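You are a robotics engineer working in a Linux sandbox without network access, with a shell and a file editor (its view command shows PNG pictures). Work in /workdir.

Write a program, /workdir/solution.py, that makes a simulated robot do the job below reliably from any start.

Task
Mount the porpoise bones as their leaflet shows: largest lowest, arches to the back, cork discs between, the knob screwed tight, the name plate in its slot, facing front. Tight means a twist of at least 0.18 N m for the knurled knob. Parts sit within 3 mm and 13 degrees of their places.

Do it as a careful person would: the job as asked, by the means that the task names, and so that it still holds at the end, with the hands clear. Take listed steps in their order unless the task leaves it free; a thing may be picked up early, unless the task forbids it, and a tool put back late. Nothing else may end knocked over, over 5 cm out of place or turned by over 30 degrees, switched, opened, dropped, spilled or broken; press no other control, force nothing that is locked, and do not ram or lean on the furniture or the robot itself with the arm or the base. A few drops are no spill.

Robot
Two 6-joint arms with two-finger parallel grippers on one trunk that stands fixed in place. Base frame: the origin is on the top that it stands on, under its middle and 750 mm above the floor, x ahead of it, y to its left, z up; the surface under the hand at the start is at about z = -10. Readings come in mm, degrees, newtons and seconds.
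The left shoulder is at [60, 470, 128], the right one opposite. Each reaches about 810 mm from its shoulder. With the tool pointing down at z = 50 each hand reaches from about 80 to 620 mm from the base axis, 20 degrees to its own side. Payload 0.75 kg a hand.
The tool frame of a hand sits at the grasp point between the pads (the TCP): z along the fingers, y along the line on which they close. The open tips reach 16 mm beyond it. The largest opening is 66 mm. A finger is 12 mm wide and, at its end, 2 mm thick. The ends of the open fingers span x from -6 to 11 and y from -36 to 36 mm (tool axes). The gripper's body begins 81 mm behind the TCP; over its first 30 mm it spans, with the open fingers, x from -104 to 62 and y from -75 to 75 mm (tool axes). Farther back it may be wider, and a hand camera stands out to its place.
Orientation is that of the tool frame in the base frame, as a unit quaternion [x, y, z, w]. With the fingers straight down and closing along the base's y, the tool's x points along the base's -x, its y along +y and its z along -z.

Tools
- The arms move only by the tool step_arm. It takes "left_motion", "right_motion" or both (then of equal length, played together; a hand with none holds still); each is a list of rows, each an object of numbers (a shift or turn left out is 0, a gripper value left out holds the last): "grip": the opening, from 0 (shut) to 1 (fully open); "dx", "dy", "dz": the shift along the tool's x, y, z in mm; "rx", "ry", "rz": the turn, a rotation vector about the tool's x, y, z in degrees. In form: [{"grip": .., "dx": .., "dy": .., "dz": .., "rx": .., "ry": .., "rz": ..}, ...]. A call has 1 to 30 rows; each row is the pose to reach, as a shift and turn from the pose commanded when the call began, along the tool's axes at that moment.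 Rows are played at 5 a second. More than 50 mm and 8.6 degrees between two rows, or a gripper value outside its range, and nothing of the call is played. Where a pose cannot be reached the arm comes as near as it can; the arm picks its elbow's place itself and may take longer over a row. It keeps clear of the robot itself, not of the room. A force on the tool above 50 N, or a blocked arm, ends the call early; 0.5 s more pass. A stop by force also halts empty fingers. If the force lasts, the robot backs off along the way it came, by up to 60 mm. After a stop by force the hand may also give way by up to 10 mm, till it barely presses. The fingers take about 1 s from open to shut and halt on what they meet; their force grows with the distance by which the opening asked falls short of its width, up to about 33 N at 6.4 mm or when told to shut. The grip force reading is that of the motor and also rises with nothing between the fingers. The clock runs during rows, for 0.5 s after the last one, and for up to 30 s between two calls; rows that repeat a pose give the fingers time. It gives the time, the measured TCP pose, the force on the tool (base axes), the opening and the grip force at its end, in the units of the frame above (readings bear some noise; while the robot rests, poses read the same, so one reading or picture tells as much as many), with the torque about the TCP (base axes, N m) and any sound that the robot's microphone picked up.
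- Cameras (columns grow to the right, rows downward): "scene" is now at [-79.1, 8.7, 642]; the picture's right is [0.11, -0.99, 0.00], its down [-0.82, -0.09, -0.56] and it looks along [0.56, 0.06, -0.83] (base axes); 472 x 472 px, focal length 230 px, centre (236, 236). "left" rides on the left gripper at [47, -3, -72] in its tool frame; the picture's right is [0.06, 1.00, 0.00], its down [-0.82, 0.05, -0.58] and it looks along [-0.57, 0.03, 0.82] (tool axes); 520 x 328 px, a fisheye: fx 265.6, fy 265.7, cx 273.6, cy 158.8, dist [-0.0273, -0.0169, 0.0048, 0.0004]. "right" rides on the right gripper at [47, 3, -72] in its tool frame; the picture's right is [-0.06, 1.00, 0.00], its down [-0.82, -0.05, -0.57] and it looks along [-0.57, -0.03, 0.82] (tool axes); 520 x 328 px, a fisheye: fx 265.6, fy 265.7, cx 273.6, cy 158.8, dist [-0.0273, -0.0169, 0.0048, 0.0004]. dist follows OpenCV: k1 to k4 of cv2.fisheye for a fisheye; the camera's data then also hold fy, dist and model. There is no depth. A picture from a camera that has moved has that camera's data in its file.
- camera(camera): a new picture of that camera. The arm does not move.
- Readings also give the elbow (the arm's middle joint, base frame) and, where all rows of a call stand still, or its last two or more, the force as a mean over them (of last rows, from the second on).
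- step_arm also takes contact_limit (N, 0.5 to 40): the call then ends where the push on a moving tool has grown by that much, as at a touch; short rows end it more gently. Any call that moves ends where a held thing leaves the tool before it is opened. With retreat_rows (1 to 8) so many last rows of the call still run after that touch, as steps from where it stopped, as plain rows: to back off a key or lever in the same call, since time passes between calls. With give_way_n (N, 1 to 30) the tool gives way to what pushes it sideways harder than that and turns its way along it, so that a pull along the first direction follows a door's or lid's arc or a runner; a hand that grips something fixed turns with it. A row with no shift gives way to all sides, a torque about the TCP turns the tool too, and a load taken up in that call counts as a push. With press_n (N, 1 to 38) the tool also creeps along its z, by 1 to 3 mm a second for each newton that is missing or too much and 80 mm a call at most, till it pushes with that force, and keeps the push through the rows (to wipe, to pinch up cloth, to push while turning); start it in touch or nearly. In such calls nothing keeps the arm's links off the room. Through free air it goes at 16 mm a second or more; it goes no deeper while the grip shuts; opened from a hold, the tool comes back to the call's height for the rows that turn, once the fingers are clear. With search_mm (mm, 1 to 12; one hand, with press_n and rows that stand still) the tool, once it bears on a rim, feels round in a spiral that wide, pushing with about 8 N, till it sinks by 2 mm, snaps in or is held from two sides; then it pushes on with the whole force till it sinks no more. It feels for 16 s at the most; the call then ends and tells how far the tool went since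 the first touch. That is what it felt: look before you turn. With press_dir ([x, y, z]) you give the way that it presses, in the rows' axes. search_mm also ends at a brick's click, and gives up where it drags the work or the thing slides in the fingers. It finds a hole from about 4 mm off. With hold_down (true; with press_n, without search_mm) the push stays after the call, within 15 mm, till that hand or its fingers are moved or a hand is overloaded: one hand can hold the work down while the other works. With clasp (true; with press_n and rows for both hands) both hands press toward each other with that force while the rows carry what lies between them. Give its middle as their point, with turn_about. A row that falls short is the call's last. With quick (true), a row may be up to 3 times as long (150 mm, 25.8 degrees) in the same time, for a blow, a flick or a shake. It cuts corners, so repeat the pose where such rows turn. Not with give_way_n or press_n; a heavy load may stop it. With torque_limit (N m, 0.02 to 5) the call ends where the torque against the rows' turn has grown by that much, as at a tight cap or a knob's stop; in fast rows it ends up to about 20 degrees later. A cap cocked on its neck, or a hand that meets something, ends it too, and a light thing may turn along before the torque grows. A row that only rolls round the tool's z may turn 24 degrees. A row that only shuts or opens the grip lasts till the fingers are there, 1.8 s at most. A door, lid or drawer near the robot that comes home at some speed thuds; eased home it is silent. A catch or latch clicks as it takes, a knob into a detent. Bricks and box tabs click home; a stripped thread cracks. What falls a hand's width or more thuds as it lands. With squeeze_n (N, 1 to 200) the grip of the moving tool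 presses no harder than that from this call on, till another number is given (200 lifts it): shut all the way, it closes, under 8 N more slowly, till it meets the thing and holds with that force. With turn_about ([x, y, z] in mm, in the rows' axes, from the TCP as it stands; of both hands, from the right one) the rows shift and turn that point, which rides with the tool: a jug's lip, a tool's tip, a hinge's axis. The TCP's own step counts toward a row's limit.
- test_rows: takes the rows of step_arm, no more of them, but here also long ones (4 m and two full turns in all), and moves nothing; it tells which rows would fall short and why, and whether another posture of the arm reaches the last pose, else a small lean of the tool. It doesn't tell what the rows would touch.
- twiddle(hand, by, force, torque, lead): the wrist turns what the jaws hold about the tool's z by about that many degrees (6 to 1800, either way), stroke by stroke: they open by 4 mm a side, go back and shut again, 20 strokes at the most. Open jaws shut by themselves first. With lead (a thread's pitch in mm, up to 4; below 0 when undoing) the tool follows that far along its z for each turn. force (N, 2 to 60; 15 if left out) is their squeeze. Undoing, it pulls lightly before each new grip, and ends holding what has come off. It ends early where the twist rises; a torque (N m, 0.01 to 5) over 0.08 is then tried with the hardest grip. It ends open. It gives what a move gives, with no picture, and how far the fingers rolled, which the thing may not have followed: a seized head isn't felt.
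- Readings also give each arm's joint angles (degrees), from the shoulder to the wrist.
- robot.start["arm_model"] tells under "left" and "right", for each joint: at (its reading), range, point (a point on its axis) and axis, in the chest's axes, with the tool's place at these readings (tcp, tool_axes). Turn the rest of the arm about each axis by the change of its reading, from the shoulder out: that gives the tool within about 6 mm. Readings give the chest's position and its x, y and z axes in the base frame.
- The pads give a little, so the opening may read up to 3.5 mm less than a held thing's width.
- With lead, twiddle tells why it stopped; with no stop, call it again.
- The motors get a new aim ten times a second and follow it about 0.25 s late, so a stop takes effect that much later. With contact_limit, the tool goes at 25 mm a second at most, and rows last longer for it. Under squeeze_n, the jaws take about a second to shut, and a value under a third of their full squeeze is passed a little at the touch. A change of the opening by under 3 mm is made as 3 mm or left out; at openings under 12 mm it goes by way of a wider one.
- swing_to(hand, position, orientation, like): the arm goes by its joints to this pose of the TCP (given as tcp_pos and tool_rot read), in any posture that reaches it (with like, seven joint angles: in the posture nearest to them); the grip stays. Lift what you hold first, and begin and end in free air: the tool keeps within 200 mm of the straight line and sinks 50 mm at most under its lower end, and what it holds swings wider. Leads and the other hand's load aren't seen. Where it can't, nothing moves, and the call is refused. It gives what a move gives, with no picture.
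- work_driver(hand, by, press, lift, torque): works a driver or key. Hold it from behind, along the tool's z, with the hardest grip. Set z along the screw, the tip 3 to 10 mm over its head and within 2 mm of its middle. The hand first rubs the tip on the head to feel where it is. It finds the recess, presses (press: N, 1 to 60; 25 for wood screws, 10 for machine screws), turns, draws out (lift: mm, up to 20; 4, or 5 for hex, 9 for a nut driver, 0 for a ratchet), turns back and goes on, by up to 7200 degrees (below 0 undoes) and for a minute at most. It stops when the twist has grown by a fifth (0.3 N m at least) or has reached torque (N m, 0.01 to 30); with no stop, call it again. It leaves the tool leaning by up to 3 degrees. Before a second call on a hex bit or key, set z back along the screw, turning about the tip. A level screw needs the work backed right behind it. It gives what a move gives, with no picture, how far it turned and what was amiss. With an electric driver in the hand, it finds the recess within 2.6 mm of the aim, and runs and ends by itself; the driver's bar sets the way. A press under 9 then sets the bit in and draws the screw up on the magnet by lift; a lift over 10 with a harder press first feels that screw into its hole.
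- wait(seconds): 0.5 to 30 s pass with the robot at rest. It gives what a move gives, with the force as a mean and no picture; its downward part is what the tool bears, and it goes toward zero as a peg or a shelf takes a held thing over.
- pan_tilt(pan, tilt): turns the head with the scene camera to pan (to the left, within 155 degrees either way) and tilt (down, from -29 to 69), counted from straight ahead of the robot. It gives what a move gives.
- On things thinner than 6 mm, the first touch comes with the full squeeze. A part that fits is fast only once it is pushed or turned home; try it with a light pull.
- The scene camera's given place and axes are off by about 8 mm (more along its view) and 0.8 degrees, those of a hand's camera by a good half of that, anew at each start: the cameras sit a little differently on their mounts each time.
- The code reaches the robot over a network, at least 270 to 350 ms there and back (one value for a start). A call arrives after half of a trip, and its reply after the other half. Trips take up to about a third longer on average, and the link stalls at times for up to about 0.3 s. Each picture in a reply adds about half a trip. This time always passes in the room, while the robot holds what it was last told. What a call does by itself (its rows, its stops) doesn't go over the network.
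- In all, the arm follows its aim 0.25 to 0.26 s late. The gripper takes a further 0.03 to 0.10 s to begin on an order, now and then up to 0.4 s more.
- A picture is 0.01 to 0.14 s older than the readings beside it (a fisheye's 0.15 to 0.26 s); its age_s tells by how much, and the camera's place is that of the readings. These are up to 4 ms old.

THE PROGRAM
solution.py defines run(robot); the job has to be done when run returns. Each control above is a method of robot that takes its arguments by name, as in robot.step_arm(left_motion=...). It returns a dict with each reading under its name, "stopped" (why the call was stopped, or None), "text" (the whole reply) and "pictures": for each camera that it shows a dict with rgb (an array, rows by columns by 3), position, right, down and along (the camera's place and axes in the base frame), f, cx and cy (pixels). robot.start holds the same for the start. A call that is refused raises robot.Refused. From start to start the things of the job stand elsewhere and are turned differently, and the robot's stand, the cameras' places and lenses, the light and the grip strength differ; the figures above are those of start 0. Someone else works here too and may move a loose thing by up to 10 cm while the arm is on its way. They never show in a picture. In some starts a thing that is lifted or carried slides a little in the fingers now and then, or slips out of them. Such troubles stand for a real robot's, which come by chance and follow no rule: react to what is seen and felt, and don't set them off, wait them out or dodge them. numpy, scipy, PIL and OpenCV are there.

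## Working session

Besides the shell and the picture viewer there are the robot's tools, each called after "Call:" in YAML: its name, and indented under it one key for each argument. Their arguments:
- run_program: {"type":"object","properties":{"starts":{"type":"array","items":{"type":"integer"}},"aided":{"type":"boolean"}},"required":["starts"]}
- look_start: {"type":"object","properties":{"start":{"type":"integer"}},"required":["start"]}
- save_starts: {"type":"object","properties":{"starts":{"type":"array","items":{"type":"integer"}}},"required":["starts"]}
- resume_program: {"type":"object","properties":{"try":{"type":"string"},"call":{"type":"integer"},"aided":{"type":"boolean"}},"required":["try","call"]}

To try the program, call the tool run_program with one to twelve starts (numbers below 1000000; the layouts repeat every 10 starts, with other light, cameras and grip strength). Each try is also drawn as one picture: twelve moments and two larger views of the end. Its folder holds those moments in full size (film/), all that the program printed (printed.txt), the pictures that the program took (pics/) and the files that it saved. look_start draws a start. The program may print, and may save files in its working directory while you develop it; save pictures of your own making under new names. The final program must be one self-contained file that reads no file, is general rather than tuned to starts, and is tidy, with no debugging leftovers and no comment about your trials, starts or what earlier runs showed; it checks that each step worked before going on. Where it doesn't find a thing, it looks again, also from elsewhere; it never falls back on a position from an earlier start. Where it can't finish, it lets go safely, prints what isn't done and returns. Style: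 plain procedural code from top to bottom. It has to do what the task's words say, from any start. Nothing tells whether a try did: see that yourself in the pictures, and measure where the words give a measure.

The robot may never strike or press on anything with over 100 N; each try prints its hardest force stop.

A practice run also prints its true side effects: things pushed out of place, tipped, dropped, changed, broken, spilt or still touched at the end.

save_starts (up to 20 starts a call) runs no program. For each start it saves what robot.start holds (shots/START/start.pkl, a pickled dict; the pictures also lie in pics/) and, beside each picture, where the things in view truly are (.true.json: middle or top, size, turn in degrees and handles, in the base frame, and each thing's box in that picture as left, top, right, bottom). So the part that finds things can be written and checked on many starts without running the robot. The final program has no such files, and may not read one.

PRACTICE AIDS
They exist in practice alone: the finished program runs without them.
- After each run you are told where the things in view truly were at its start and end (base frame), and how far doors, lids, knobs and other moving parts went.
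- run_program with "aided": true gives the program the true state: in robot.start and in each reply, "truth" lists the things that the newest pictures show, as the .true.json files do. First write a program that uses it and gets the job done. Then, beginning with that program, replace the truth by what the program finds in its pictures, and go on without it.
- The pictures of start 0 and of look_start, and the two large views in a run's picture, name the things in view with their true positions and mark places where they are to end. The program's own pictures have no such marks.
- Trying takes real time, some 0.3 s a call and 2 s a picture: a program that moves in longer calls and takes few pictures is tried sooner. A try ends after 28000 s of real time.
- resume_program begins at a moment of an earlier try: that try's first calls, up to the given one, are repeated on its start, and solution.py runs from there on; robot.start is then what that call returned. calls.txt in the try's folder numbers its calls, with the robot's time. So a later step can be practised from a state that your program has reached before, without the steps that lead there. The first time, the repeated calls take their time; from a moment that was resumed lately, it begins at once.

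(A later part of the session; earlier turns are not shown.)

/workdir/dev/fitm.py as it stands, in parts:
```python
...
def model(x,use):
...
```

```bash
cd /workdir; ls; ls dev runs; cat dev/base.py
```

```text
dev
pics
runs
shots
solution.py
start0
v
dev:
a3.py
ba.py
base.py
e1.py
e2.py
e3.py
e4.py
e5.py
fitm.py
mont.py
t1.py

runs:
002_start1
003_start0
004_start0
005_start0
006_start0
008_start0
008_start13
import numpy as np, cv2, math, pickle, json
from scipy.spatial.transform import Rotation as Rot

S = {}
def note(r):
    if 't' in r: S['r'] = r
    return r
def meas(h):
    r = S['r']
    return np.array(r[h+'_tcp_pos'], float), Rot.from_quat(r[h+'_tool_rot']).as_matrix()
def begin(robot):
    S['robot'] = robot
    note(robot.start)
    S['cmd'] = {h: meas(h) for h in ('left', 'right')}
    S['n'] = 0
DOWN = np.diag([-1., 1, -1])
def Rz(a): return Rot.from_euler('z', a, degrees=True).as_matrix()
def Ry(a): return Rot.from_euler('y', a, degrees=True).as_matrix()
def Rx(a): return Rot.from_euler('x', a, degrees=True).as_matrix()
def tool(yaw, pitch):
    # yaw: heading of the approach; pitch: 0 straight down, 90 level, pointing along heading
    return Rz(yaw) @ Ry(-pitch) @ DOWN
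def rows_to(h, p, R, mm=40, deg=8, grip=None):
    p0, R0 = S['cmd'][h]
    d = R0.T @ (np.array(p, float) - p0)
    rv = Rot.from_matrix(R0.T @ R).as_rotvec(degrees=True)
    n = max(1, int(math.ceil(max(np.linalg.norm(d)/mm, np.linalg.norm(rv)/deg))))
    rows = []
    for i in range(1, n+1):
        row = dict(zip(('dx','dy','dz','rx','ry','rz'), [float(v) for v in np.r_[d, rv]*i/n]))
        if grip is not None: row['grip'] = grip
        rows.append(row)
    return rows
def move(h, p, R, mm=40, deg=8, grip=None, hold=0, **kw):
    rows = rows_to(h, p, R, mm, deg, grip)
    if len(rows) + hold > 30:
        p0, R0 = S['cmd'][h]
        Rm = R0 @ Rot.from_rotvec(Rot.from_matrix(R0.T @ R).as_rotvec()/2).as_matrix()
        move(h, (p0+np.array(p))/2, Rm, mm, deg, grip, 0, **kw)
        return move(h, p, R, mm, deg, grip, hold, **kw)
    rows += [rows[-1]]*hold
    r = note(S['robot'].step_arm(**{h+'_motion': rows}, **kw))
    S['cmd'][h] = (np.array(p, float), R)
    pm, Rm = meas(h)
    print('move', h, np.round(p,1), 'err', np.round(pm-p,1), 'rot', np.round(Rot.from_matrix(Rm@R.T).as_rotvec(degrees=True),1), 'F', r[h+'_wrist_force'], 'w', r[h+'_gripper_width'], r['stopped'], list(r['pictures']), 't', r['t'])
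    return r
def snap(cam, name):
    r = note(S['robot'].camera(camera=cam))
    pickle.dump(r, open(name+'.pkl', 'wb'))
    cv2.imwrite(name+'.png', r['pictures'][cam]['rgb'][..., ::-1])
    return r

# ---- kinematics
J6 = [0, 1, 3, 4, 5, 6]
def fk(h, q, model=None, jac=False):
    m = (model or S['robot'].start['arm_model'])[h]
    R = np.eye(3); t = np.array([0, 0, 128.2]); ax = []; pt = []
    for k, j in enumerate(J6):
        a = np.array(m['axis'][j]); a = a/np.linalg.norm(a); c = np.array(m['point'][j])
        ax.append(R@a); pt.append(R@c+t)
        Rj = Rot.from_rotvec(a*np.radians(q[k]-m['at'][j])).as_matrix()
        t = R@(c-Rj@c)+t; R = R@Rj
    p = R@np.array(m['tcp'])+t
    u, _, vt = np.linalg.svd(np.array(m['tool_axes']).T)
    Rt = R@u@vt
    if not jac: return p, Rt
    J = np.array([np.r_[np.cross(a, p-c)*np.pi/180, a] for a, c in zip(ax, pt)]).T
    return p, Rt, J
def ik(h, p, R, q0, model=None):
    q = np.array(q0, float)
    for i in range(60):
        pp, RR, J = fk(h, q, model, True)
        e = np.r_[p-pp, Rot.from_matrix(R@RR.T).as_rotvec(degrees=True)]
        if np.abs(e).max() < 1e-3: break
        dq = np.linalg.solve(J.T@J+1e-4*np.eye(6), J.T@e)
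        q += dq*min(1, 15/np.abs(dq).max())
    return q, np.abs(e).max()
def joints(h, r=None):
    return np.array((r or S['r'])[h+'_joint angles'])[J6]
```

```bash
cd /workdir; cat dev/ba.py; cat dev/fitm.py; cat dev/mont.py
```

```text
import sys; sys.path.insert(0,'dev')
from base import *
from scipy.optimize import least_squares
from scipy.sparse import lil_matrix
np.set_printoptions(precision=2,suppress=True,linewidth=200)
def rays(pic, uv):
    uv=np.atleast_2d(uv).astype(float)
    x=(uv[:,0]-pic['cx'])/pic['f']; y=(uv[:,1]-pic['cy'])/pic.get('fy',pic['f'])
    rd=np.hypot(x,y)+1e-12; th=rd.copy(); k=pic['dist']
    for i in range(10):
        t2=th*th; th=rd/(1+t2*(k[0]+t2*(k[1]+t2*(k[2]+t2*k[3]))))
    return np.c_[x/rd*np.sin(th),y/rd*np.sin(th),np.cos(th)]
def camR(pic):
    u,_,vt=np.linalg.svd(np.c_[pic['right'],pic['down'],pic['along']]); return u@vt
def do_ba(pics):
    G=[cv2.cvtColor(p['rgb'],cv2.COLOR_RGB2GRAY) for p in pics]
    mx=np.percentile(np.array([p['rgb'].max(2) for p in pics]),85,axis=0)
    mask=cv2.erode((mx>125).astype(np.uint8),np.ones((9,9),np.uint8))
    cv2.imwrite('v/mask.png',mask*255)
    sift=cv2.SIFT_create(1200,contrastThreshold=0.02)
    K=[];Dd=[]
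    for g in G:
        k,d=sift.detectAndCompute(g,mask); K.append(np.array([a.pt for a in k])-0.25); Dd.append(d)
    Rs=[camR(p) for p in pics]; Ps=[np.array(p['position']) for p in pics]
    B=[rays(p,k) for p,k in zip(pics,K)]
    par={}
    def find(a):
        while par.setdefault(a,a)!=a: a=par[a]
        return a
    bf=cv2.BFMatcher()
    for i in range(len(pics)):
        for j in range(i):
            if Rs[i][:,2]@Rs[j][:,2]<0.8: continue
            m=[a for a,b in bf.knnMatch(Dd[i],Dd[j],k=2) if a.distance<0.7*b.distance]
            if len(m)<20: continue
            a=B[i][[x.queryIdx for x in m]];b=B[j][[x.trainIdx for x in m]]
            E,inl=cv2.findEssentialMat(a[:,:2]/a[:,2:],b[:,:2]/b[:,2:],np.eye(3),cv2.RANSAC,0.999,0.004)
            if inl is None: continue
            for x,ok in zip(m,inl.ravel()):
                if ok: par[find((i,x.queryIdx))]=find((j,x.trainIdx))
    tr={}
    for a in list(par): tr.setdefault(find(a),[]).append(a)
    X=[];obs=[]
    for t in tr.values():
        ids=[a[0] for a in t]
        if len(set(ids))<len(ids) or len(ids)<4: continue
        A=np.zeros((3,3));b=np.zeros(3)
        for i,k in t:
            d=Rs[i]@B[i][k]; Q=np.eye(3)-np.outer(d,d); A+=Q;b+=Q@Ps[i]
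        if np.linalg.eigvalsh(A)[0]/len(t)<2e-4: continue
        x=np.linalg.solve(A,b)
        err=[np.linalg.norm(np.cross(Rs[i]@B[i][k],(x-Ps[i])/np.linalg.norm(x-Ps[i]))) for i,k in t]
        if max(err)>0.06 or any((x-Ps[i])@Rs[i]@B[i][k]<30 for i,k in t): continue
        for i,k in t: obs.append((i,len(X),*B[i][k]))
        X.append(x)
    obs=np.array(obs);X=np.array(X);ci=obs[:,0].astype(int);pi=obs[:,1].astype(int);bv=obs[:,2:]
    print(len(X),'points',len(obs),'obs',np.bincount(ci))
    e1=np.cross(bv,[0,1,0]);e1/=np.linalg.norm(e1,axis=1)[:,None];e2=np.cross(bv,e1)
    Eb=np.stack([e1,e2],1)
    R=np.array(Rs);P=np.array(Ps);n=len(R)
    import scipy.sparse as sp, scipy.sparse.linalg as spl
    for it in range(25):
        d=X[pi]-P[ci];L=np.linalg.norm(d,axis=1);u=d/L[:,None]
        Ew=np.einsum('nij,nkj->nki',R[ci],Eb)
        r=265*np.einsum('nki,ni->nk',Ew,u)
        Jx=265*(Ew-r[:,:,None]/265*u[:,None,:])/L[:,None,None]
        Jr=265*np.cross(Ew,u[:,None,:])
        c=max(0.4,4*0.6**it); w=1/np.sqrt(1+(np.linalg.norm(r,axis=1)/c)**2)
        rows=np.arange(2*len(ci)).reshape(-1,2,1).repeat(3,2)
        def blk(J,col): return sp.coo_matrix(((J*w[:,None,None]).ravel(),(rows.ravel(),(col[:,None,None]+np.arange(3)+0*rows).ravel())),shape=(2*len(ci),6*n+3*len(X)))
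        J=(blk(-Jx,6*ci)+blk(Jr,6*ci+3)+blk(Jx,6*n+3*pi)).tocsr()
        pw=np.r_[np.tile([1e-3]*3+[1]*3,n),np.full(3*len(X),1e-8)]
        pr=np.r_[np.c_[P-np.array(Ps),Rot.from_matrix(R@np.array(Rs).transpose(0,2,1)).as_rotvec()].ravel(),np.zeros(3*len(X))]
        H=(J.T@J+sp.diags(pw)).tocsc()
        dx=-spl.spsolve(H,J.T@(r*w[:,None]).ravel()+pw*pr)
        dc=dx[:6*n].reshape(-1,6);P=P+dc[:,:3];R=Rot.from_rotvec(dc[:,3:]).as_matrix()@R;X=X+dx[6*n:].reshape(-1,3)
    print('median px',np.median(np.linalg.norm(r,axis=1)))
    return P,R,X,np.bincount(ci,minlength=n)
if __name__=='__main__':
    D=pickle.load(open(sys.argv[1],'rb'))
    E=[e for e in D['log'] if 'pic' in e]
    P,R,X,cnt=do_ba([e['pic'] for e in E])
    pickle.dump((P,R,X,cnt),open(sys.argv[1]+'.ba','wb'))
    for e,p,r,c in zip(E,P,R,cnt):
        print(e['tag'],c,p-e['pic']['position'],Rot.from_matrix(r@camR(e['pic']).T).as_rotvec(degrees=True))
import sys; sys.path.insert(0,'dev')
from ba import *
D=pickle.load(open(sys.argv[1],'rb')); M=D['model']
E=[e for e in D['log'] if 'pic' in e]
P,R,X,cnt=pickle.load(open(sys.argv[1]+'.ba','rb'))
h=E[0]['h']
Q=[];C=[];lag=[]
for e in E:
    r=e['r']; pic=e['pic']
    pm=np.array(r[h+'_tcp_pos']);Rm=Rot.from_quat(r[h+'_tool_rot']).as_matrix()
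    C.append(np.r_[Rm.T@(pic['position']-pm),Rot.from_matrix(Rm.T@camR(pic)).as_rotvec(degrees=True)])
C=np.array(C);print('mount',C.mean(0),C.std(0))
Cp=C.mean(0)[:3];CR=Rot.from_rotvec(C.mean(0)[3:],degrees=True).as_matrix()
for e in E:
    r=e['r']; pic=e['pic']; Rm=camR(pic)@CR.T
    q=ik(h,np.array(r[h+'_tcp_pos']),Rm,joints(h,r),M)[0]; Q.append(q); lag.append(ik(h,e['p'],e['R'],q,M)[0]-q)
Q=np.array(Q);lag=np.array(lag)
print('q - reading',(Q-np.array([joints(h,e['r']) for e in E])).mean(0),(Q-np.array([joints(h,e['r']) for e in E])).std(0))
def grav(q):
    # horizontal lever of upper arm, forearm and hand
    a=np.radians(q[1]+11.3);b=np.radians(q[1]+q[2])
    p,Rt,J=fk(h,q,M,True)
    t=np.array([np.cross(J[3:,j],Rt[:,2])[2] for j in range(6)])
    return np.sin(a),np.sin(b),-t
Gv=[grav(q) for q in Q]
def model(x,use):
    out=[]
    for q,g,l in zip(Q,Gv,lag):
        dq=np.r_[0,x[0:4],0]*1.0
        if 's' in use:
            dq[1]+=x[17]*g[0]+x[18]*g[1]+x[19]*g[2][1]
            dq[2]+=x[20]*g[1]+x[21]*g[2][2]
            dq[3]+=x[22]*g[2][3]; dq[4]+=x[23]*g[2][4]
        if 'l' in use: dq+=x[24:30]*l
        if 'g' in use: dq+=x[30:36]*(q-Q.mean(0))/100
        p,Rt=fk(h,q+dq,M)
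        Rc=Rt@Rot.from_rotvec(x[4:7],degrees=True).as_matrix()@CR; pc=p+Rt@(Cp+x[7:10])
        G=Rot.from_rotvec(x[10:13],degrees=True).as_matrix()
        out.append((G@(pc-[250,-150,200])*(1+x[16]/100)+[250,-150,200]+x[13:16],G@Rc))
    return out
w=np.minimum(1,np.sqrt(cnt/120)); w[:24]*=0.4
def res(x,use):
    o=model(x,use)
    rr=np.array([np.r_[p-a,Rot.from_matrix(r@b.T).as_rotvec(degrees=True)] for (a,b),p,r in zip(o,P,R)])
    return np.r_[(rr*w[:,None]/[.3,.3,.3,.04,.04,.04]).ravel(),x/5]
for use in ('','s','sl','sg'):
    s=least_squares(res,np.zeros(36),args=(use,),loss='soft_l1',max_nfev=12)
    x=s.x;rr=s.fun[:-36].reshape(-1,6)*[.3,.3,.3,.04,.04,.04]
    print(use,'rms',np.sqrt((rr[24:]**2).mean(0)).round(3),'off',x[:4],'mount',x[4:10],'G',x[10:17],'sag',x[17:24],'lag',x[24:30],'gain',x[30:])
import sys
from PIL import Image, ImageDraw
def mont(files, out, cols=3, sc=1.0, rot=False):
    ims=[Image.open(f).convert('RGB') for f in files]
    if rot: ims=[m.rotate(180) for m in ims]
    ims=[m.resize((int(m.width*sc),int(m.height*sc)),Image.LANCZOS) for m in ims]
    w=max(m.width for m in ims);h=max(m.height for m in ims)
    W=Image.new('RGB',(w*cols,h*((len(ims)+cols-1)//cols)))
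    for i,m in enumerate(ims):
        ImageDraw.Draw(m).text((3,3),files[i].split('/')[-1],fill=(255,255,0))
        W.paste(m,(w*(i%cols),h*(i//cols)))
    W.save(out)
if __name__=='__main__':
    mont(sys.argv[5:],sys.argv[1],int(sys.argv[2]),float(sys.argv[3]),int(sys.argv[4]))
```

View /workdir/start0/pics/000_scene.png

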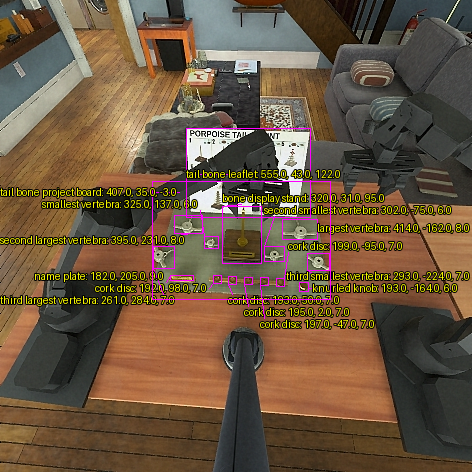

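```bash
cd /workdir; ls runs/003_start0 runs/006_start0 runs/004_start0 | head -100; python3 dev/mont.py v/m1.png 3 1 1 runs/003_start0/{b1,b2,b3,b4,plate,plate2,disc,disc2,slot,rod0,rod2,knob}.png
```

```text
runs/003_start0:
b1.pkl
b1.png
b2.pkl
b2.png
b3.pkl
b3.png
b4.pkl
b4.png
calls.txt
disc.pkl
disc.png
disc2.pkl
disc2.png
film
film.png
knob.pkl
knob.png
knob2.pkl
knob2.png
leaf1.pkl
leaf1.png
leaf2.pkl
leaf2.png
leaf3.pkl
leaf3.png
pics
plate.pkl
plate.png
plate2.pkl
plate2.png
printed.txt
rod0.pkl
rod0.png
rod1.pkl
rod1.png
rod2.pkl
rod2.png
sc.pkl
sc.png
slot.pkl
slot.png
solution.py

runs/004_start0:
calls.txt
film
film.png
g0.pkl
g0.png
g135.pkl
g135.png
g180.pkl
g180.png
g45.pkl
g45.png
g90.pkl
g90.png
h0.pkl
h0.png
h0near.pkl
h0near.png
h0near2.pkl
h0near2.png
h90.pkl
h90.png
hfront.pkl
hfront.png
hs.pkl
hs.png
pics
printed.txt
shut.pkl
shut.png
solution.py

runs/006_start0:
calls.txt
film
film.png
largest_a.pkl
largest_a.png
largest_b.pkl
largest_b.png
largest_c.pkl
largest_c.png
largest_d.pkl
largest_d.png
largest_e.pkl
largest_e.png
p0.pkl
p0.png
p1.pkl
p1.png
p2.pkl
p2.png
p3.pkl
p3.png
pics
printed.txt
```

View /workdir/v/m1.png

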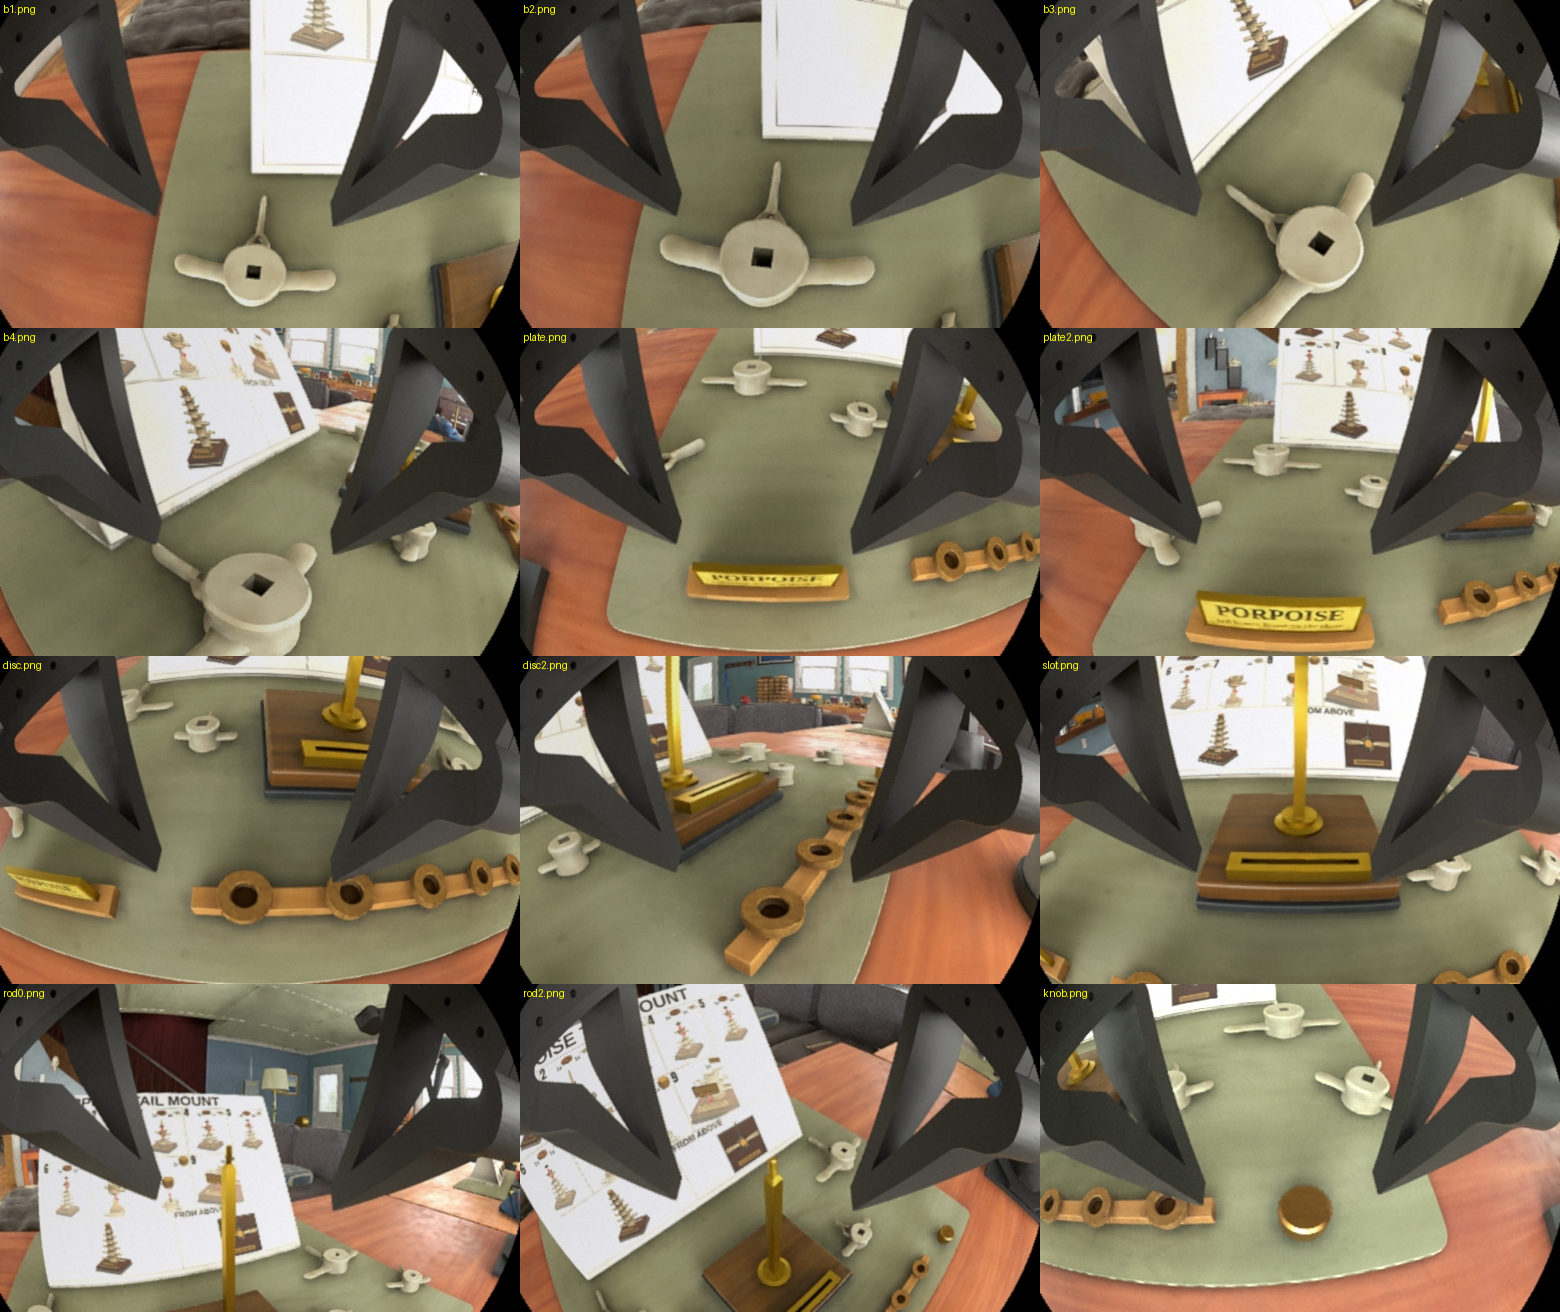

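```bash
cd /workdir; python3 - <<'E'
import pickle,json,numpy as np
s=pickle.load(open('shots/0/start.pkl','rb'))
print({k:v for k,v in s.items() if k not in('pictures','text','truth')})
for c,p in s['pictures'].items(): print(c,{k:(v if k!='rgb' else v.shape) for k,v in p.items()})
t=json.load(open('shots/0/pics/000_scene.true.json'))
print(t)
E
ls shots/0 shots/0/pics
```

```text
{'stopped': None, 't': 0.0, 'left_tcp_pos': [286.7, 5.5, 210.8], 'left_tool_rot': [0.005, 1.0, 0.011, -0.006], 'left_wrist_force': [0.2, -0.7, 1.3], 'left_torque': [0.02, 0.02, 0.0], 'left_gripper_width': 66.0, 'left_finger_force': 0.1, 'left_joint angles': [64.0, 39.0, 0.0, 34.2, 0.1, 108.3, 63.4], 'left_elbow': [163.0, 258.9, 324.0], 'right_tcp_pos': [331.3, -254.8, 265.9], 'right_tool_rot': [-0.002, 1.0, -0.007, -0.009], 'right_wrist_force': [0.6, -0.4, 0.1], 'right_torque': [0.02, 0.0, 0.03], 'right_gripper_width': 66.0, 'right_finger_force': 0.0, 'right_joint angles': [38.4, -1.2, 0.0, 84.3, 0.0, 98.3, 38.1], 'right_elbow': [102.0, -437.1, 428.9], 'chest position': [0.1, 0.0, 128.2], 'chest axes': [[1.0, 0.0, 0.0], [0.0, 1.0, 0.0], [0.0, 0.0, 1.0]], 'head pan, tilt': [6.1, 55.7], 'arm_model': {'left': {'at': [63.97, 38.97, 0.0, 34.25, 0.06, 108.3, 63.44], 'range': [[-175.0, 175.0], [-104.0, 70.0], [0.0, 0.0], [2.0, 178.0], [-175.0, 175.0], [-105.0, 126.0], [-175.0, 175.0]], 'point': [[60.0, 470.0, -48.0], [60.0, 470.0, 0.0], [60.0, 470.0, 0.0], [163.1, 258.9, 195.8], [247.1, 86.8, 253.6], [289.1, 0.8, 282.5], [287.8, 3.2, 177.8]], 'axis': [[0.0, 0.0, -1.0], [0.8986, 0.4388, 0.0], [0.0, 0.0, 0.0], [0.8986, 0.4388, 0.0], [-0.4201, 0.8603, -0.2888], [0.8987, 0.4386, -0.001], [0.0124, -0.0232, 0.9997]], 'slides': [False, False, False, False, False, False, False], 'tcp': [286.7, 5.4, 82.8], 'tool_axes':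 [[-0.9999, 0.0087, 0.0118], [0.009, 0.9997, 0.0231], [-0.0116, 0.0232, -0.9997]]}, 'right': {'at': [38.39, -1.25, 0.0, 84.3, 0.03, 98.28, 38.13], 'range': [[-175.0, 175.0], [-104.0, 70.0], [0.0, 0.0], [2.0, 178.0], [-175.0, 175.0], [-105.0, 126.0], [-175.0, 175.0]], 'point': [[60.0, -470.0, -48.0], [60.0, -470.0, 0.0], [60.0, -470.0, 0.0], [101.5, -437.1, 301.3], [257.2, -313.8, 325.4], [335.0, -252.1, 337.5], [333.0, -253.6, 232.8]], 'axis': [[0.0, 0.0, 1.0], [-0.621, 0.7838, 0.0], [0.0, 0.0, 0.0], [-0.621, 0.7838, 0.0], [0.778, 0.6165, 0.1209], [-0.6211, 0.7837, 0.0006], [-0.0186, -0.014, -0.9997]], 'slides': [False, False, False, False, False, False, False], 'tcp': [331.3, -254.9, 137.8], 'tool_axes': [[-0.9998, -0.0038, 0.0179], [-0.004, 0.9999, -0.014], [-0.0178, -0.014, -0.9997]]}}}
scene {'position': array([-79.1,   8.7, 642. ]), 'right': array([ 0.1067, -0.9943,  0.    ]), 'down': array([-0.8213, -0.0881, -0.5636]), 'along': array([ 0.5604,  0.0601, -0.826 ]), 'f': 229.8, 'cx': 236.0, 'cy': 236.0, 'age_s': 0.052, 'rgb': (472, 472, 3)}
right {'position': array([ 284.1, -251.9,  337.9]), 'right': array([ 0.0575,  0.9982, -0.016 ]), 'down': array([ 0.8275, -0.0387,  0.5601]), 'along': array([ 0.5585, -0.0454, -0.8282]), 'f': 265.6, 'cx': 273.6, 'cy': 158.8, 'fy': 265.7, 'dist': array([-0.0273, -0.0169,  0.0048,  0.0004]), 'model': 'fisheye', 'age_s': 0.227, 'rgb': (328, 520, 3)}
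left {'position': array([239.5,   2.1, 283.2]), 'right': array([-0.0494,  0.9985,  0.0231]), 'down': array([0.8244, 0.0277, 0.5653]), 'along': array([ 0.5638,  0.047 , -0.8246]), 'f': 265.6, 'cx': 273.6, 'cy': 158.8, 'fy': 265.7, 'dist': array([-0.0273, -0.0169,  0.0048,  0.0004]), 'model': 'fisheye', 'age_s': 0.201, 'rgb': (328, 520, 3)}
{'time_s': 0.0, 'things': [{'name': 'largest vertebra', 'centre': [414.0, -162.0, 8.0], 'size': [120.0, 85.0, 24.0], 'yaw': -84.0, 'tilt': 0, 'foot_top_z': [-4.0, 20.0], 'box': [282, 219, 317, 239]}, {'name': 'cork disc', 'centre': [192.0, 98.0, 7.0], 'size': [24.0, 24.0, 5.0], 'yaw': -88.0, 'tilt': 0, 'foot_top_z': [5.0, 9.0], 'box': [213, 275, 221, 283]}, {'name': 'second largest vertebra', 'centre': [395.0, 231.0, 8.0], 'size': [106.0, 77.0, 23.0], 'yaw': -94.0, 'tilt': 0, 'foot_top_z': [-4.0, 19.0], 'box': [174, 215, 202, 233]}, {'name': 'cork disc', 'centre': [193.0, 50.0, 7.0], 'size': [24.0, 24.0, 5.0], 'yaw': -88.0, 'tilt': 0, 'foot_top_z': [5.0, 9.0], 'box': [228, 276, 236, 284]}, {'name': 'third largest vertebra', 'centre': [261.0, 284.0, 7.0], 'size': [92.0, 68.0, 22.0], 'yaw': -144.0, 'tilt': 0, 'foot_top_z': [-4.0, 18.0], 'box': [153, 246, 174, 268]}, {'name': 'cork disc', 'centre': [195.0, 2.0, 7.0], 'size': [24.0, 24.0, 5.0], 'yaw': -88.0, 'tilt': 0, 'foot_top_z': [5.0, 10.0], 'box': [244, 277, 252, 284]}, {'name': 'third smallest vertebra', 'centre': [293.0, -224.0, 7.0], 'size': [78.0, 59.0, 21.0], 'yaw': -123.0, 'tilt': 0, 'foot_top_z': [-4.0, 17.0], 'box': [307, 253, 329, 270]}, {'name': 'cork disc', 'centre': [197.0, -47.0, 7.0], 'size': [24.0, 24.0, 5.0], 'yaw': -88.0, 'tilt': 0, 'foot_top_z': [5.0, 10.0], 'box': [260, 277, 268, 285]}, {'name': 'second smallest vertebra', 'centre': [302.0, -75.0, 6.0], 'size': [64.0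, 50.0, 20.0], 'yaw': -81.0, 'tilt': 0, 'foot_top_z': [-4.0, 16.0], 'box': [264, 246, 284, 261]}, {'name': 'cork disc', 'centre': [199.0, -95.0, 7.0], 'size': [24.0, 24.0, 5.0], 'yaw': -88.0, 'tilt': 0, 'foot_top_z': [5.0, 10.0], 'box': [276, 278, 284, 286]}, {'name': 'smallest vertebra', 'centre': [325.0, 137.0, 6.0], 'size': [50.0, 42.0, 19.0], 'yaw': -93.0, 'tilt': 0, 'foot_top_z': [-4.0, 15.0], 'box': [204, 236, 218, 248]}, {'name': 'name plate', 'centre': [182.0, 205.0, 9.0], 'size': [66.0, 4.0, 27.0], 'yaw': -88.0, 'tilt': 0, 'foot_top_z': [-4.0, 23.0], 'box': [170, 275, 193, 280]}, {'name': 'knurled knob', 'centre': [193.0, -164.0, 6.0], 'size': [24.0, 24.0, 20.0], 'yaw': -33.0, 'tilt': 0, 'foot_top_z': [-4.0, 16.0], 'box': [299, 282, 308, 291]}, {'name': 'bone display stand', 'centre': [320.0, 31.0, 95.0], 'size': [126.0, 121.0, 199.0], 'yaw': -88.0, 'tilt': 0, 'foot_top_z': [-4.0, 195.0], 'box': [222, 206, 261, 263]}, {'name': 'tail bone project board', 'centre': [407.0, 35.0, -3.0], 'size': [543.0, 504.0, 15.0], 'yaw': -88.0, 'tilt': 0, 'foot_top_z': [-10.0, 5.0], 'box': [152, 181, 330, 299]}, {'name': 'tail bone leaflet', 'centre': [555.0, 43.0, 122.0], 'size': [398.0, 182.0, 251.0], 'yaw': -88.0, 'tilt': 0, 'foot_top_z': [-4.0, 248.0], 'box': [186, 128, 310, 217]}]}
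shots/0:
pics
start.pkl

shots/0/pics:
000_left.json
000_left.png
000_left.true.json
000_right.json
000_right.png
000_right.true.json
000_scene.json
000_scene.png
000_scene.true.json
```

```bash
mkdir -p /workdir/dev/parts; cd /workdir/dev/parts; cat > 00_head.py <<'E'
"""Mount the porpoise tail: six bones with cork discs between them, the knob, the name plate.

Lengths are in mm, angles in degrees, poses are 4 x 4 matrices in the base frame.
"""
import math

import cv2
import numpy as np
from scipy import ndimage, sparse
from scipy.spatial.transform import Rotation

HANDS = ("left", "right")
SIDE = {"left": 1, "right": -1}
JOINTS = [0, 1, 3, 4, 5, 6]
UP = np.array([0.0, 0.0, 1.0])
FULL_OPENING = 66.0

arms = {}    # per hand: joint model, calibration, last command and last readings
world = {}   # the robot and what is known of the things on the board


class Trouble(Exception):
    """A step did not work out; the message tells why."""

E
cat > 10_geom.py <<'E'

# ---------------------------------------------------------------- geometry

def unit(v):
    return v / np.linalg.norm(v, axis=-1, keepdims=True)


def wrap(angle, period=360.0):
    return (angle + period / 2) % period - period / 2


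def flat(angle):
    """Level unit vectors with the given headings."""
    a = np.radians(angle)
    return np.stack([np.cos(a), np.sin(a), 0 * a], -1)


def heading(v):
    return math.degrees(math.atan2(v[1], v[0]))


def pose(shift=(0, 0, 0), turn=(0, 0, 0)):
    """Poses from shifts and rotation vectors."""
    shift, turn = np.broadcast_arrays(np.asarray(shift, float), np.radians(turn))
    angle = np.linalg.norm(turn, axis=-1)[..., None, None] / np.pi
    k = np.zeros(turn.shape[:-1] + (3, 3))
    k[..., [2, 0, 1], [1, 2, 0]] = turn
    k[..., [1, 2, 0], [2, 0, 1]] = -turn
    out = np.zeros(turn.shape[:-1] + (4, 4))
    out[..., :3, :3] = np.eye(3) + np.sinc(angle) * k + 0.5 * np.sinc(angle / 2) ** 2 * k @ k
    out[..., :3, 3] = shift
    out[..., 3, 3] = 1
    return out


def frame(origin, axes):
    """Pose from an origin and three rounded axis vectors."""
    u, _, vt = np.linalg.svd(np.array(axes, float).T)
    out = pose(origin)
    out[:3, :3] = u @ vt
    return out


def inv(t):
    return np.linalg.inv(t)


def apply(t, points):
    return np.asarray(points, float) @ t[:3, :3].T + t[:3, 3]


def turn_of(t):
    return Rotation.from_matrix(t[..., :3, :3]).as_rotvec(degrees=True)


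def gap(a, b):
    """Shift and turn, in base axes, that lead from the poses a to the poses b."""
    turn = turn_of(b[..., :3, :3] @ np.swapaxes(a[..., :3, :3], -1, -2))
    return np.concatenate([b[..., :3, 3] - a[..., :3, 3], turn], -1)


def tool_at(point, yaw, pitch):
    """Tool pose that points along the heading yaw, pitch degrees above straight down."""
    return pose(point, (0, 0, yaw)) @ pose(turn=(0, 180 - pitch, 0))


def raised(t, height):
    return pose(UP * height) @ t

E
cat > 20_kin.py <<'E'

# ---------------------------------------------------------------- arm model

def links(hand, q):
    """Motions of the six links from the model's posture to the joint readings q."""
    arm = arms[hand]
    steps = pose(turn=arm["axis"] * (np.asarray(q) - arm["at"])[..., None])
    steps = pose(arm["point"]) @ steps @ pose(-arm["point"])
    for j in range(1, 6):
        steps[..., j, :, :] = steps[..., j - 1, :, :] @ steps[..., j, :, :]
    return steps


def read_pose(hand, q):
    """The tool pose that the robot reports at the joint readings q."""
    return links(hand, q)[..., 5, :, :] @ arms[hand]["tcp"]


def joint_lines(hand, q):
    """A point on each joint's axis, and the axis."""
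    arm, t = arms[hand], links(hand, q)
    axis = (t[..., :3, :3] @ arm["axis"][..., None])[..., 0]
    return (t[..., :3, :3] @ arm["point"][..., None])[..., 0] + t[..., :3, 3], axis


def solve(model, goal, q):
    """Joint angles near q at which model(q) is the goal, and the remaining error."""
    q = np.array(q, float)
    weight = np.array([1, 1, 1, 3, 3, 3.0])
    for _ in range(40):
        t = model(q + np.vstack([np.zeros(6), np.eye(6) * 0.01]))
        error = gap(t[0], goal) * weight
        if np.abs(error).max() < 0.005:
            break
        jac = gap(t[0], t[1:]) * weight / 0.01
        step = np.linalg.solve(jac @ jac.T + 1e-3 * np.eye(6), jac @ error)
        q += step * min(1, 20 / np.abs(step).max())
    return q, np.abs(error).max()

E
cat > ../x1.py <<'E'

import pickle
def note(reply):
    for hand in HANDS:
        arm = arms[hand]
        t = pose(reply[hand + "_tcp_pos"]); t[:3,:3] = Rotation.from_quat(reply[hand + "_tool_rot"]).as_matrix()
        arm["q"] = np.array(reply[hand + "_joint angles"])[JOINTS]
        arm["read"] = t
    world["reply"] = reply
    return reply
def setup(robot):
    world["robot"] = robot
    st = robot.start
    for hand in HANDS:
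        m = st["arm_model"][hand]
        chest = np.array(st["chest position"])
        arms[hand] = dict(at=np.array(m["at"])[JOINTS], range=np.array(m["range"])[JOINTS], axis=unit(np.array(m["axis"])[JOINTS]),
            point=np.array(m["point"])[JOINTS] + chest, tcp=frame(chest + m["tcp"], m["tool_axes"]))
    note(st)
    for hand in HANDS: arms[hand]["aim"] = arms[hand]["q"] + [0,-.7,-.5,0,-.2,0]
def play(hand, qs):
    arm = arms[hand]
    for i in range(0, len(qs), 30):
        part = qs[i:i+30]
        rel = inv(read_pose(hand, arm["aim"])) @ read_pose(hand, part)
        rows = [dict(zip(("dx","dy","dz","rx","ry","rz"), map(float, np.r_[t[:3,3], turn_of(t)]))) for t in rel]
        r = note(world["robot"].step_arm(**{hand+"_motion": rows}))
        arm["aim"] = part[-1]
        if r["stopped"] or "out of reach" in r["text"]:
            print("STOP", r["stopped"], r["text"][:300]); raise Trouble("x")
def line(hand, a, b, mm=35, deg=7):
    g = read_pose(hand, np.linspace(a, b, 21)); d = gap(g[:-1], g[1:])
    n = int(math.ceil(20*max(np.linalg.norm(d[:,:3],axis=1).max()/mm, np.linalg.norm(d[:,3:],axis=1).max()/deg, 0.01)))
    return np.linspace(a, b, n+1)[1:]
def ikn(hand, t):
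    s = SIDE[hand]
    sh = arms[hand]["point"][1]; hd = heading(t[:3,3]-200*t[:3,2]-sh)
    return solve(lambda q: read_pose(hand, q), t, [-s*hd, 0, 90, 0, 70, 0])
POSES = [(200,-280,280,45,20),(300,-220,280,20,0),(220,-120,290,70,35),(280,-80,300,45,35),(330,-40,310,60,45),(200,-30,290,10,15),(180,-160,280,100,10),
 (160,-260,200,0,-10),(170,-280,120,45,35),(280,-290,110,60,30),(330,-290,110,90,35),(250,-260,110,-20,0),(250,-260,110,30,0),(250,-260,110,80,0),(250,-260,110,130,0),
 (300,-330,150,110,20),(380,-360,150,100,30),(250,-340,150,50,-15),(150,-250,110,10,30),(150,-200,130,50,10),(140,-130,150,70,35),(140,-130,150,20,0),(160,-220,220,-20,25),(200,-250,230,60,50),(250,-300,250,80,15),(200,-280,280,45,20)]
def run(robot):
    setup(robot)
    log = []
    home = {}
    for hand in HANDS:
        s = SIDE[hand]; arm = arms[hand]
        home[hand] = ikn(hand, tool_at((180, s*400, 280), -s*30, 20))[0]
        t = read_pose(hand, arm["aim"]); 
        up = arm["aim"] + [0,-6,0,0,0,0]
        play(hand, np.vstack([line(hand, arm["aim"], up), line(hand, up, home[hand])]))
        t = read_pose(hand, home[hand])
        r = note(robot.swing_to(hand=hand, position=list(t[:3,3]), orientation=list(Rotation.from_matrix(t[:3,:3]).as_quat()), like=list(np.insert(home[hand],2,0))))
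    sc = robot.camera(camera="scene")
    for hand in HANDS:
        s = SIDE[hand]; arm = arms[hand]
        for x,y,z,yaw,pitch in POSES:
            q, err = ikn(hand, tool_at((x,-s*y,z), -s*yaw, pitch))
            if err > .1 or (q < arm["range"][:,0]+2).any() or (q > arm["range"][:,1]-2).any(): print("skip", hand, x,y,z,q.round()); continue
            before = arm["aim"].copy()
            play(hand, line(hand, arm["aim"], q))
            rep = world["reply"]
            pic = robot.camera(camera=hand)
            log.append(dict(hand=hand, aim=q, before=before, reply={k:v for k,v in rep.items() if k not in ("text","truth")}, pic=pic["pictures"][hand]))
        play(hand, line(hand, arm["aim"], home[hand]))
    pickle.dump(dict(start=robot.start, log=log, scene=sc), open("log.pkl","wb"))
E
cd /workdir; cat dev/parts/{00_head,10_geom,20_kin}.py dev/x1.py > solution.py; python3 - <<'E'
import pickle,numpy as np,sys
sys.path.insert(0,'.')
import solution as s
class R: pass
r=R(); r.start=pickle.load(open('shots/0/start.pkl','rb'))
s.setup(r)
np.set_printoptions(precision=1,suppress=True,linewidth=200)
for hand in s.HANDS:
    sd=s.SIDE[hand]; prev=None
    print(s.gap(s.read_pose(hand,s.arms[hand]['q']),s.arms[hand]['read']))
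    for x,y,z,yaw,pitch in s.POSES:
        q,e=s.ikn(hand,s.tool_at((x,-sd*y,z),-sd*yaw,pitch))
        zmin=s.read_pose(hand,s.line(hand,prev,q))[:,2,3].min() if prev is not None else 0
        prev=q
        if hand=='right' or e>0.1: print(hand,(x,y,z,yaw,pitch),q,round(e,2),round(zmin))
E
```

```text
[ 0.2  0.4 -0.2 -0.  -0.   0. ]
[-0.2  0.1  0.2  0.1 -0.  -0. ]
right (200, -280, 280, 45, 20) [ 57.1 -35.4 113.7  -4.1  82.1  11.9] 0.0 0
right (300, -220, 280, 20, 0) [46.2 -1.7 82.1  0.  99.6 26.1] 0.0 280
right (220, -120, 290, 70, 35) [ 63.5 -16.6 102.5   4.3  59.3  -7.6] 0.0 278
right (280, -80, 300, 45, 35) [ 65.8  -3.6  87.4 -13.1  63.6  23.1] 0.0 292
right (330, -40, 310, 60, 45) [57.1  1.5 83.7  2.7 49.9 -3.9] 0.0 301
right (200, -30, 290, 10, 15) [ 78.3  19.   53.4 -14.2 101.6  64.7] 0.0 288
right (180, -160, 280, 100, 10) [ 65.5 -10.   91.8   5.6  90.  -34.2] 0.0 280
right (160, -260, 200, 0, -10) [ 57.3 -20.4 116.8   8.4  89.1  56.7] 0.0 200
right (170, -280, 120, 45, 35) [ 75.1 -45.1 154.2 -25.2  42.6  44.5] 0.0 120
right (280, -290, 110, 60, 30) [ 28.8 -24.4 142.8  24.8  38.  -47.8] 0.0 107
right (330, -290, 110, 90, 35) [ 13.6  -6.8 128.9  41.8  56.6 -99.8] 0.0 108
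right (250, -260, 110, -20, 0) [ 47.9  -9.3 123.8   0.   65.6  67.8] 0.0 102
right (250, -260, 110, 30, 0) [ 47.9  -9.3 123.8   0.   65.6  17.8] 0.0 110
right (250, -260, 110, 80, 0) [ 47.9  -9.3 123.8  -0.   65.6 -32.2] 0.0 110
right (250, -260, 110, 130, 0) [ 47.9  -9.3 123.8  -0.1  65.6 -82.1] 0.0 110
right (300, -330, 150, 110, 20) [  16.1  -13.1  121.8   20.8   73.8 -100.3] 0.0 116
right (380, -360, 150, 100, 30) [   2.    -0.5  111.2   30.6   76.1 -107.4] 0.0 150
right (250, -340, 150, 50, -15) [ 37.2 -12.2 119.9  -3.3  87.  -12.2] 0.0 144
right (150, -250, 110, 10, 30) [ 92.4 -22.5 141.4 -34.3  61.5  99.2] 0.0 110
right (150, -200, 130, 50, 10) [ 74.5 -16.5 127.1  -4.7  60.3  26.4] 0.0 110
right (140, -130, 150, 70, 35) [ 80.  -18.7 131.8 -10.6  32.8  17.2] 0.0 131
right (140, -130, 150, 20, 0) [ 76.8   0.  105.1   0.   74.9  56.7] 0.0 145
right (160, -220, 220, -20, 25) [ 85.8 -14.7 110.9 -24.   90.9 106.8] 0.0 158
right (200, -250, 230, 60, 50) [ 54.  -50.1 141.6   7.3  38.9  -9.6] 0.0 208
right (250, -300, 250, 80, 15) [ 33.4 -26.9 113.   10.9  83.6 -46.9] 0.0 231
right (200, -280, 280, 45, 20) [ 57.1 -35.4 113.7  -4.1  82.1  11.9] 0.0 254
```

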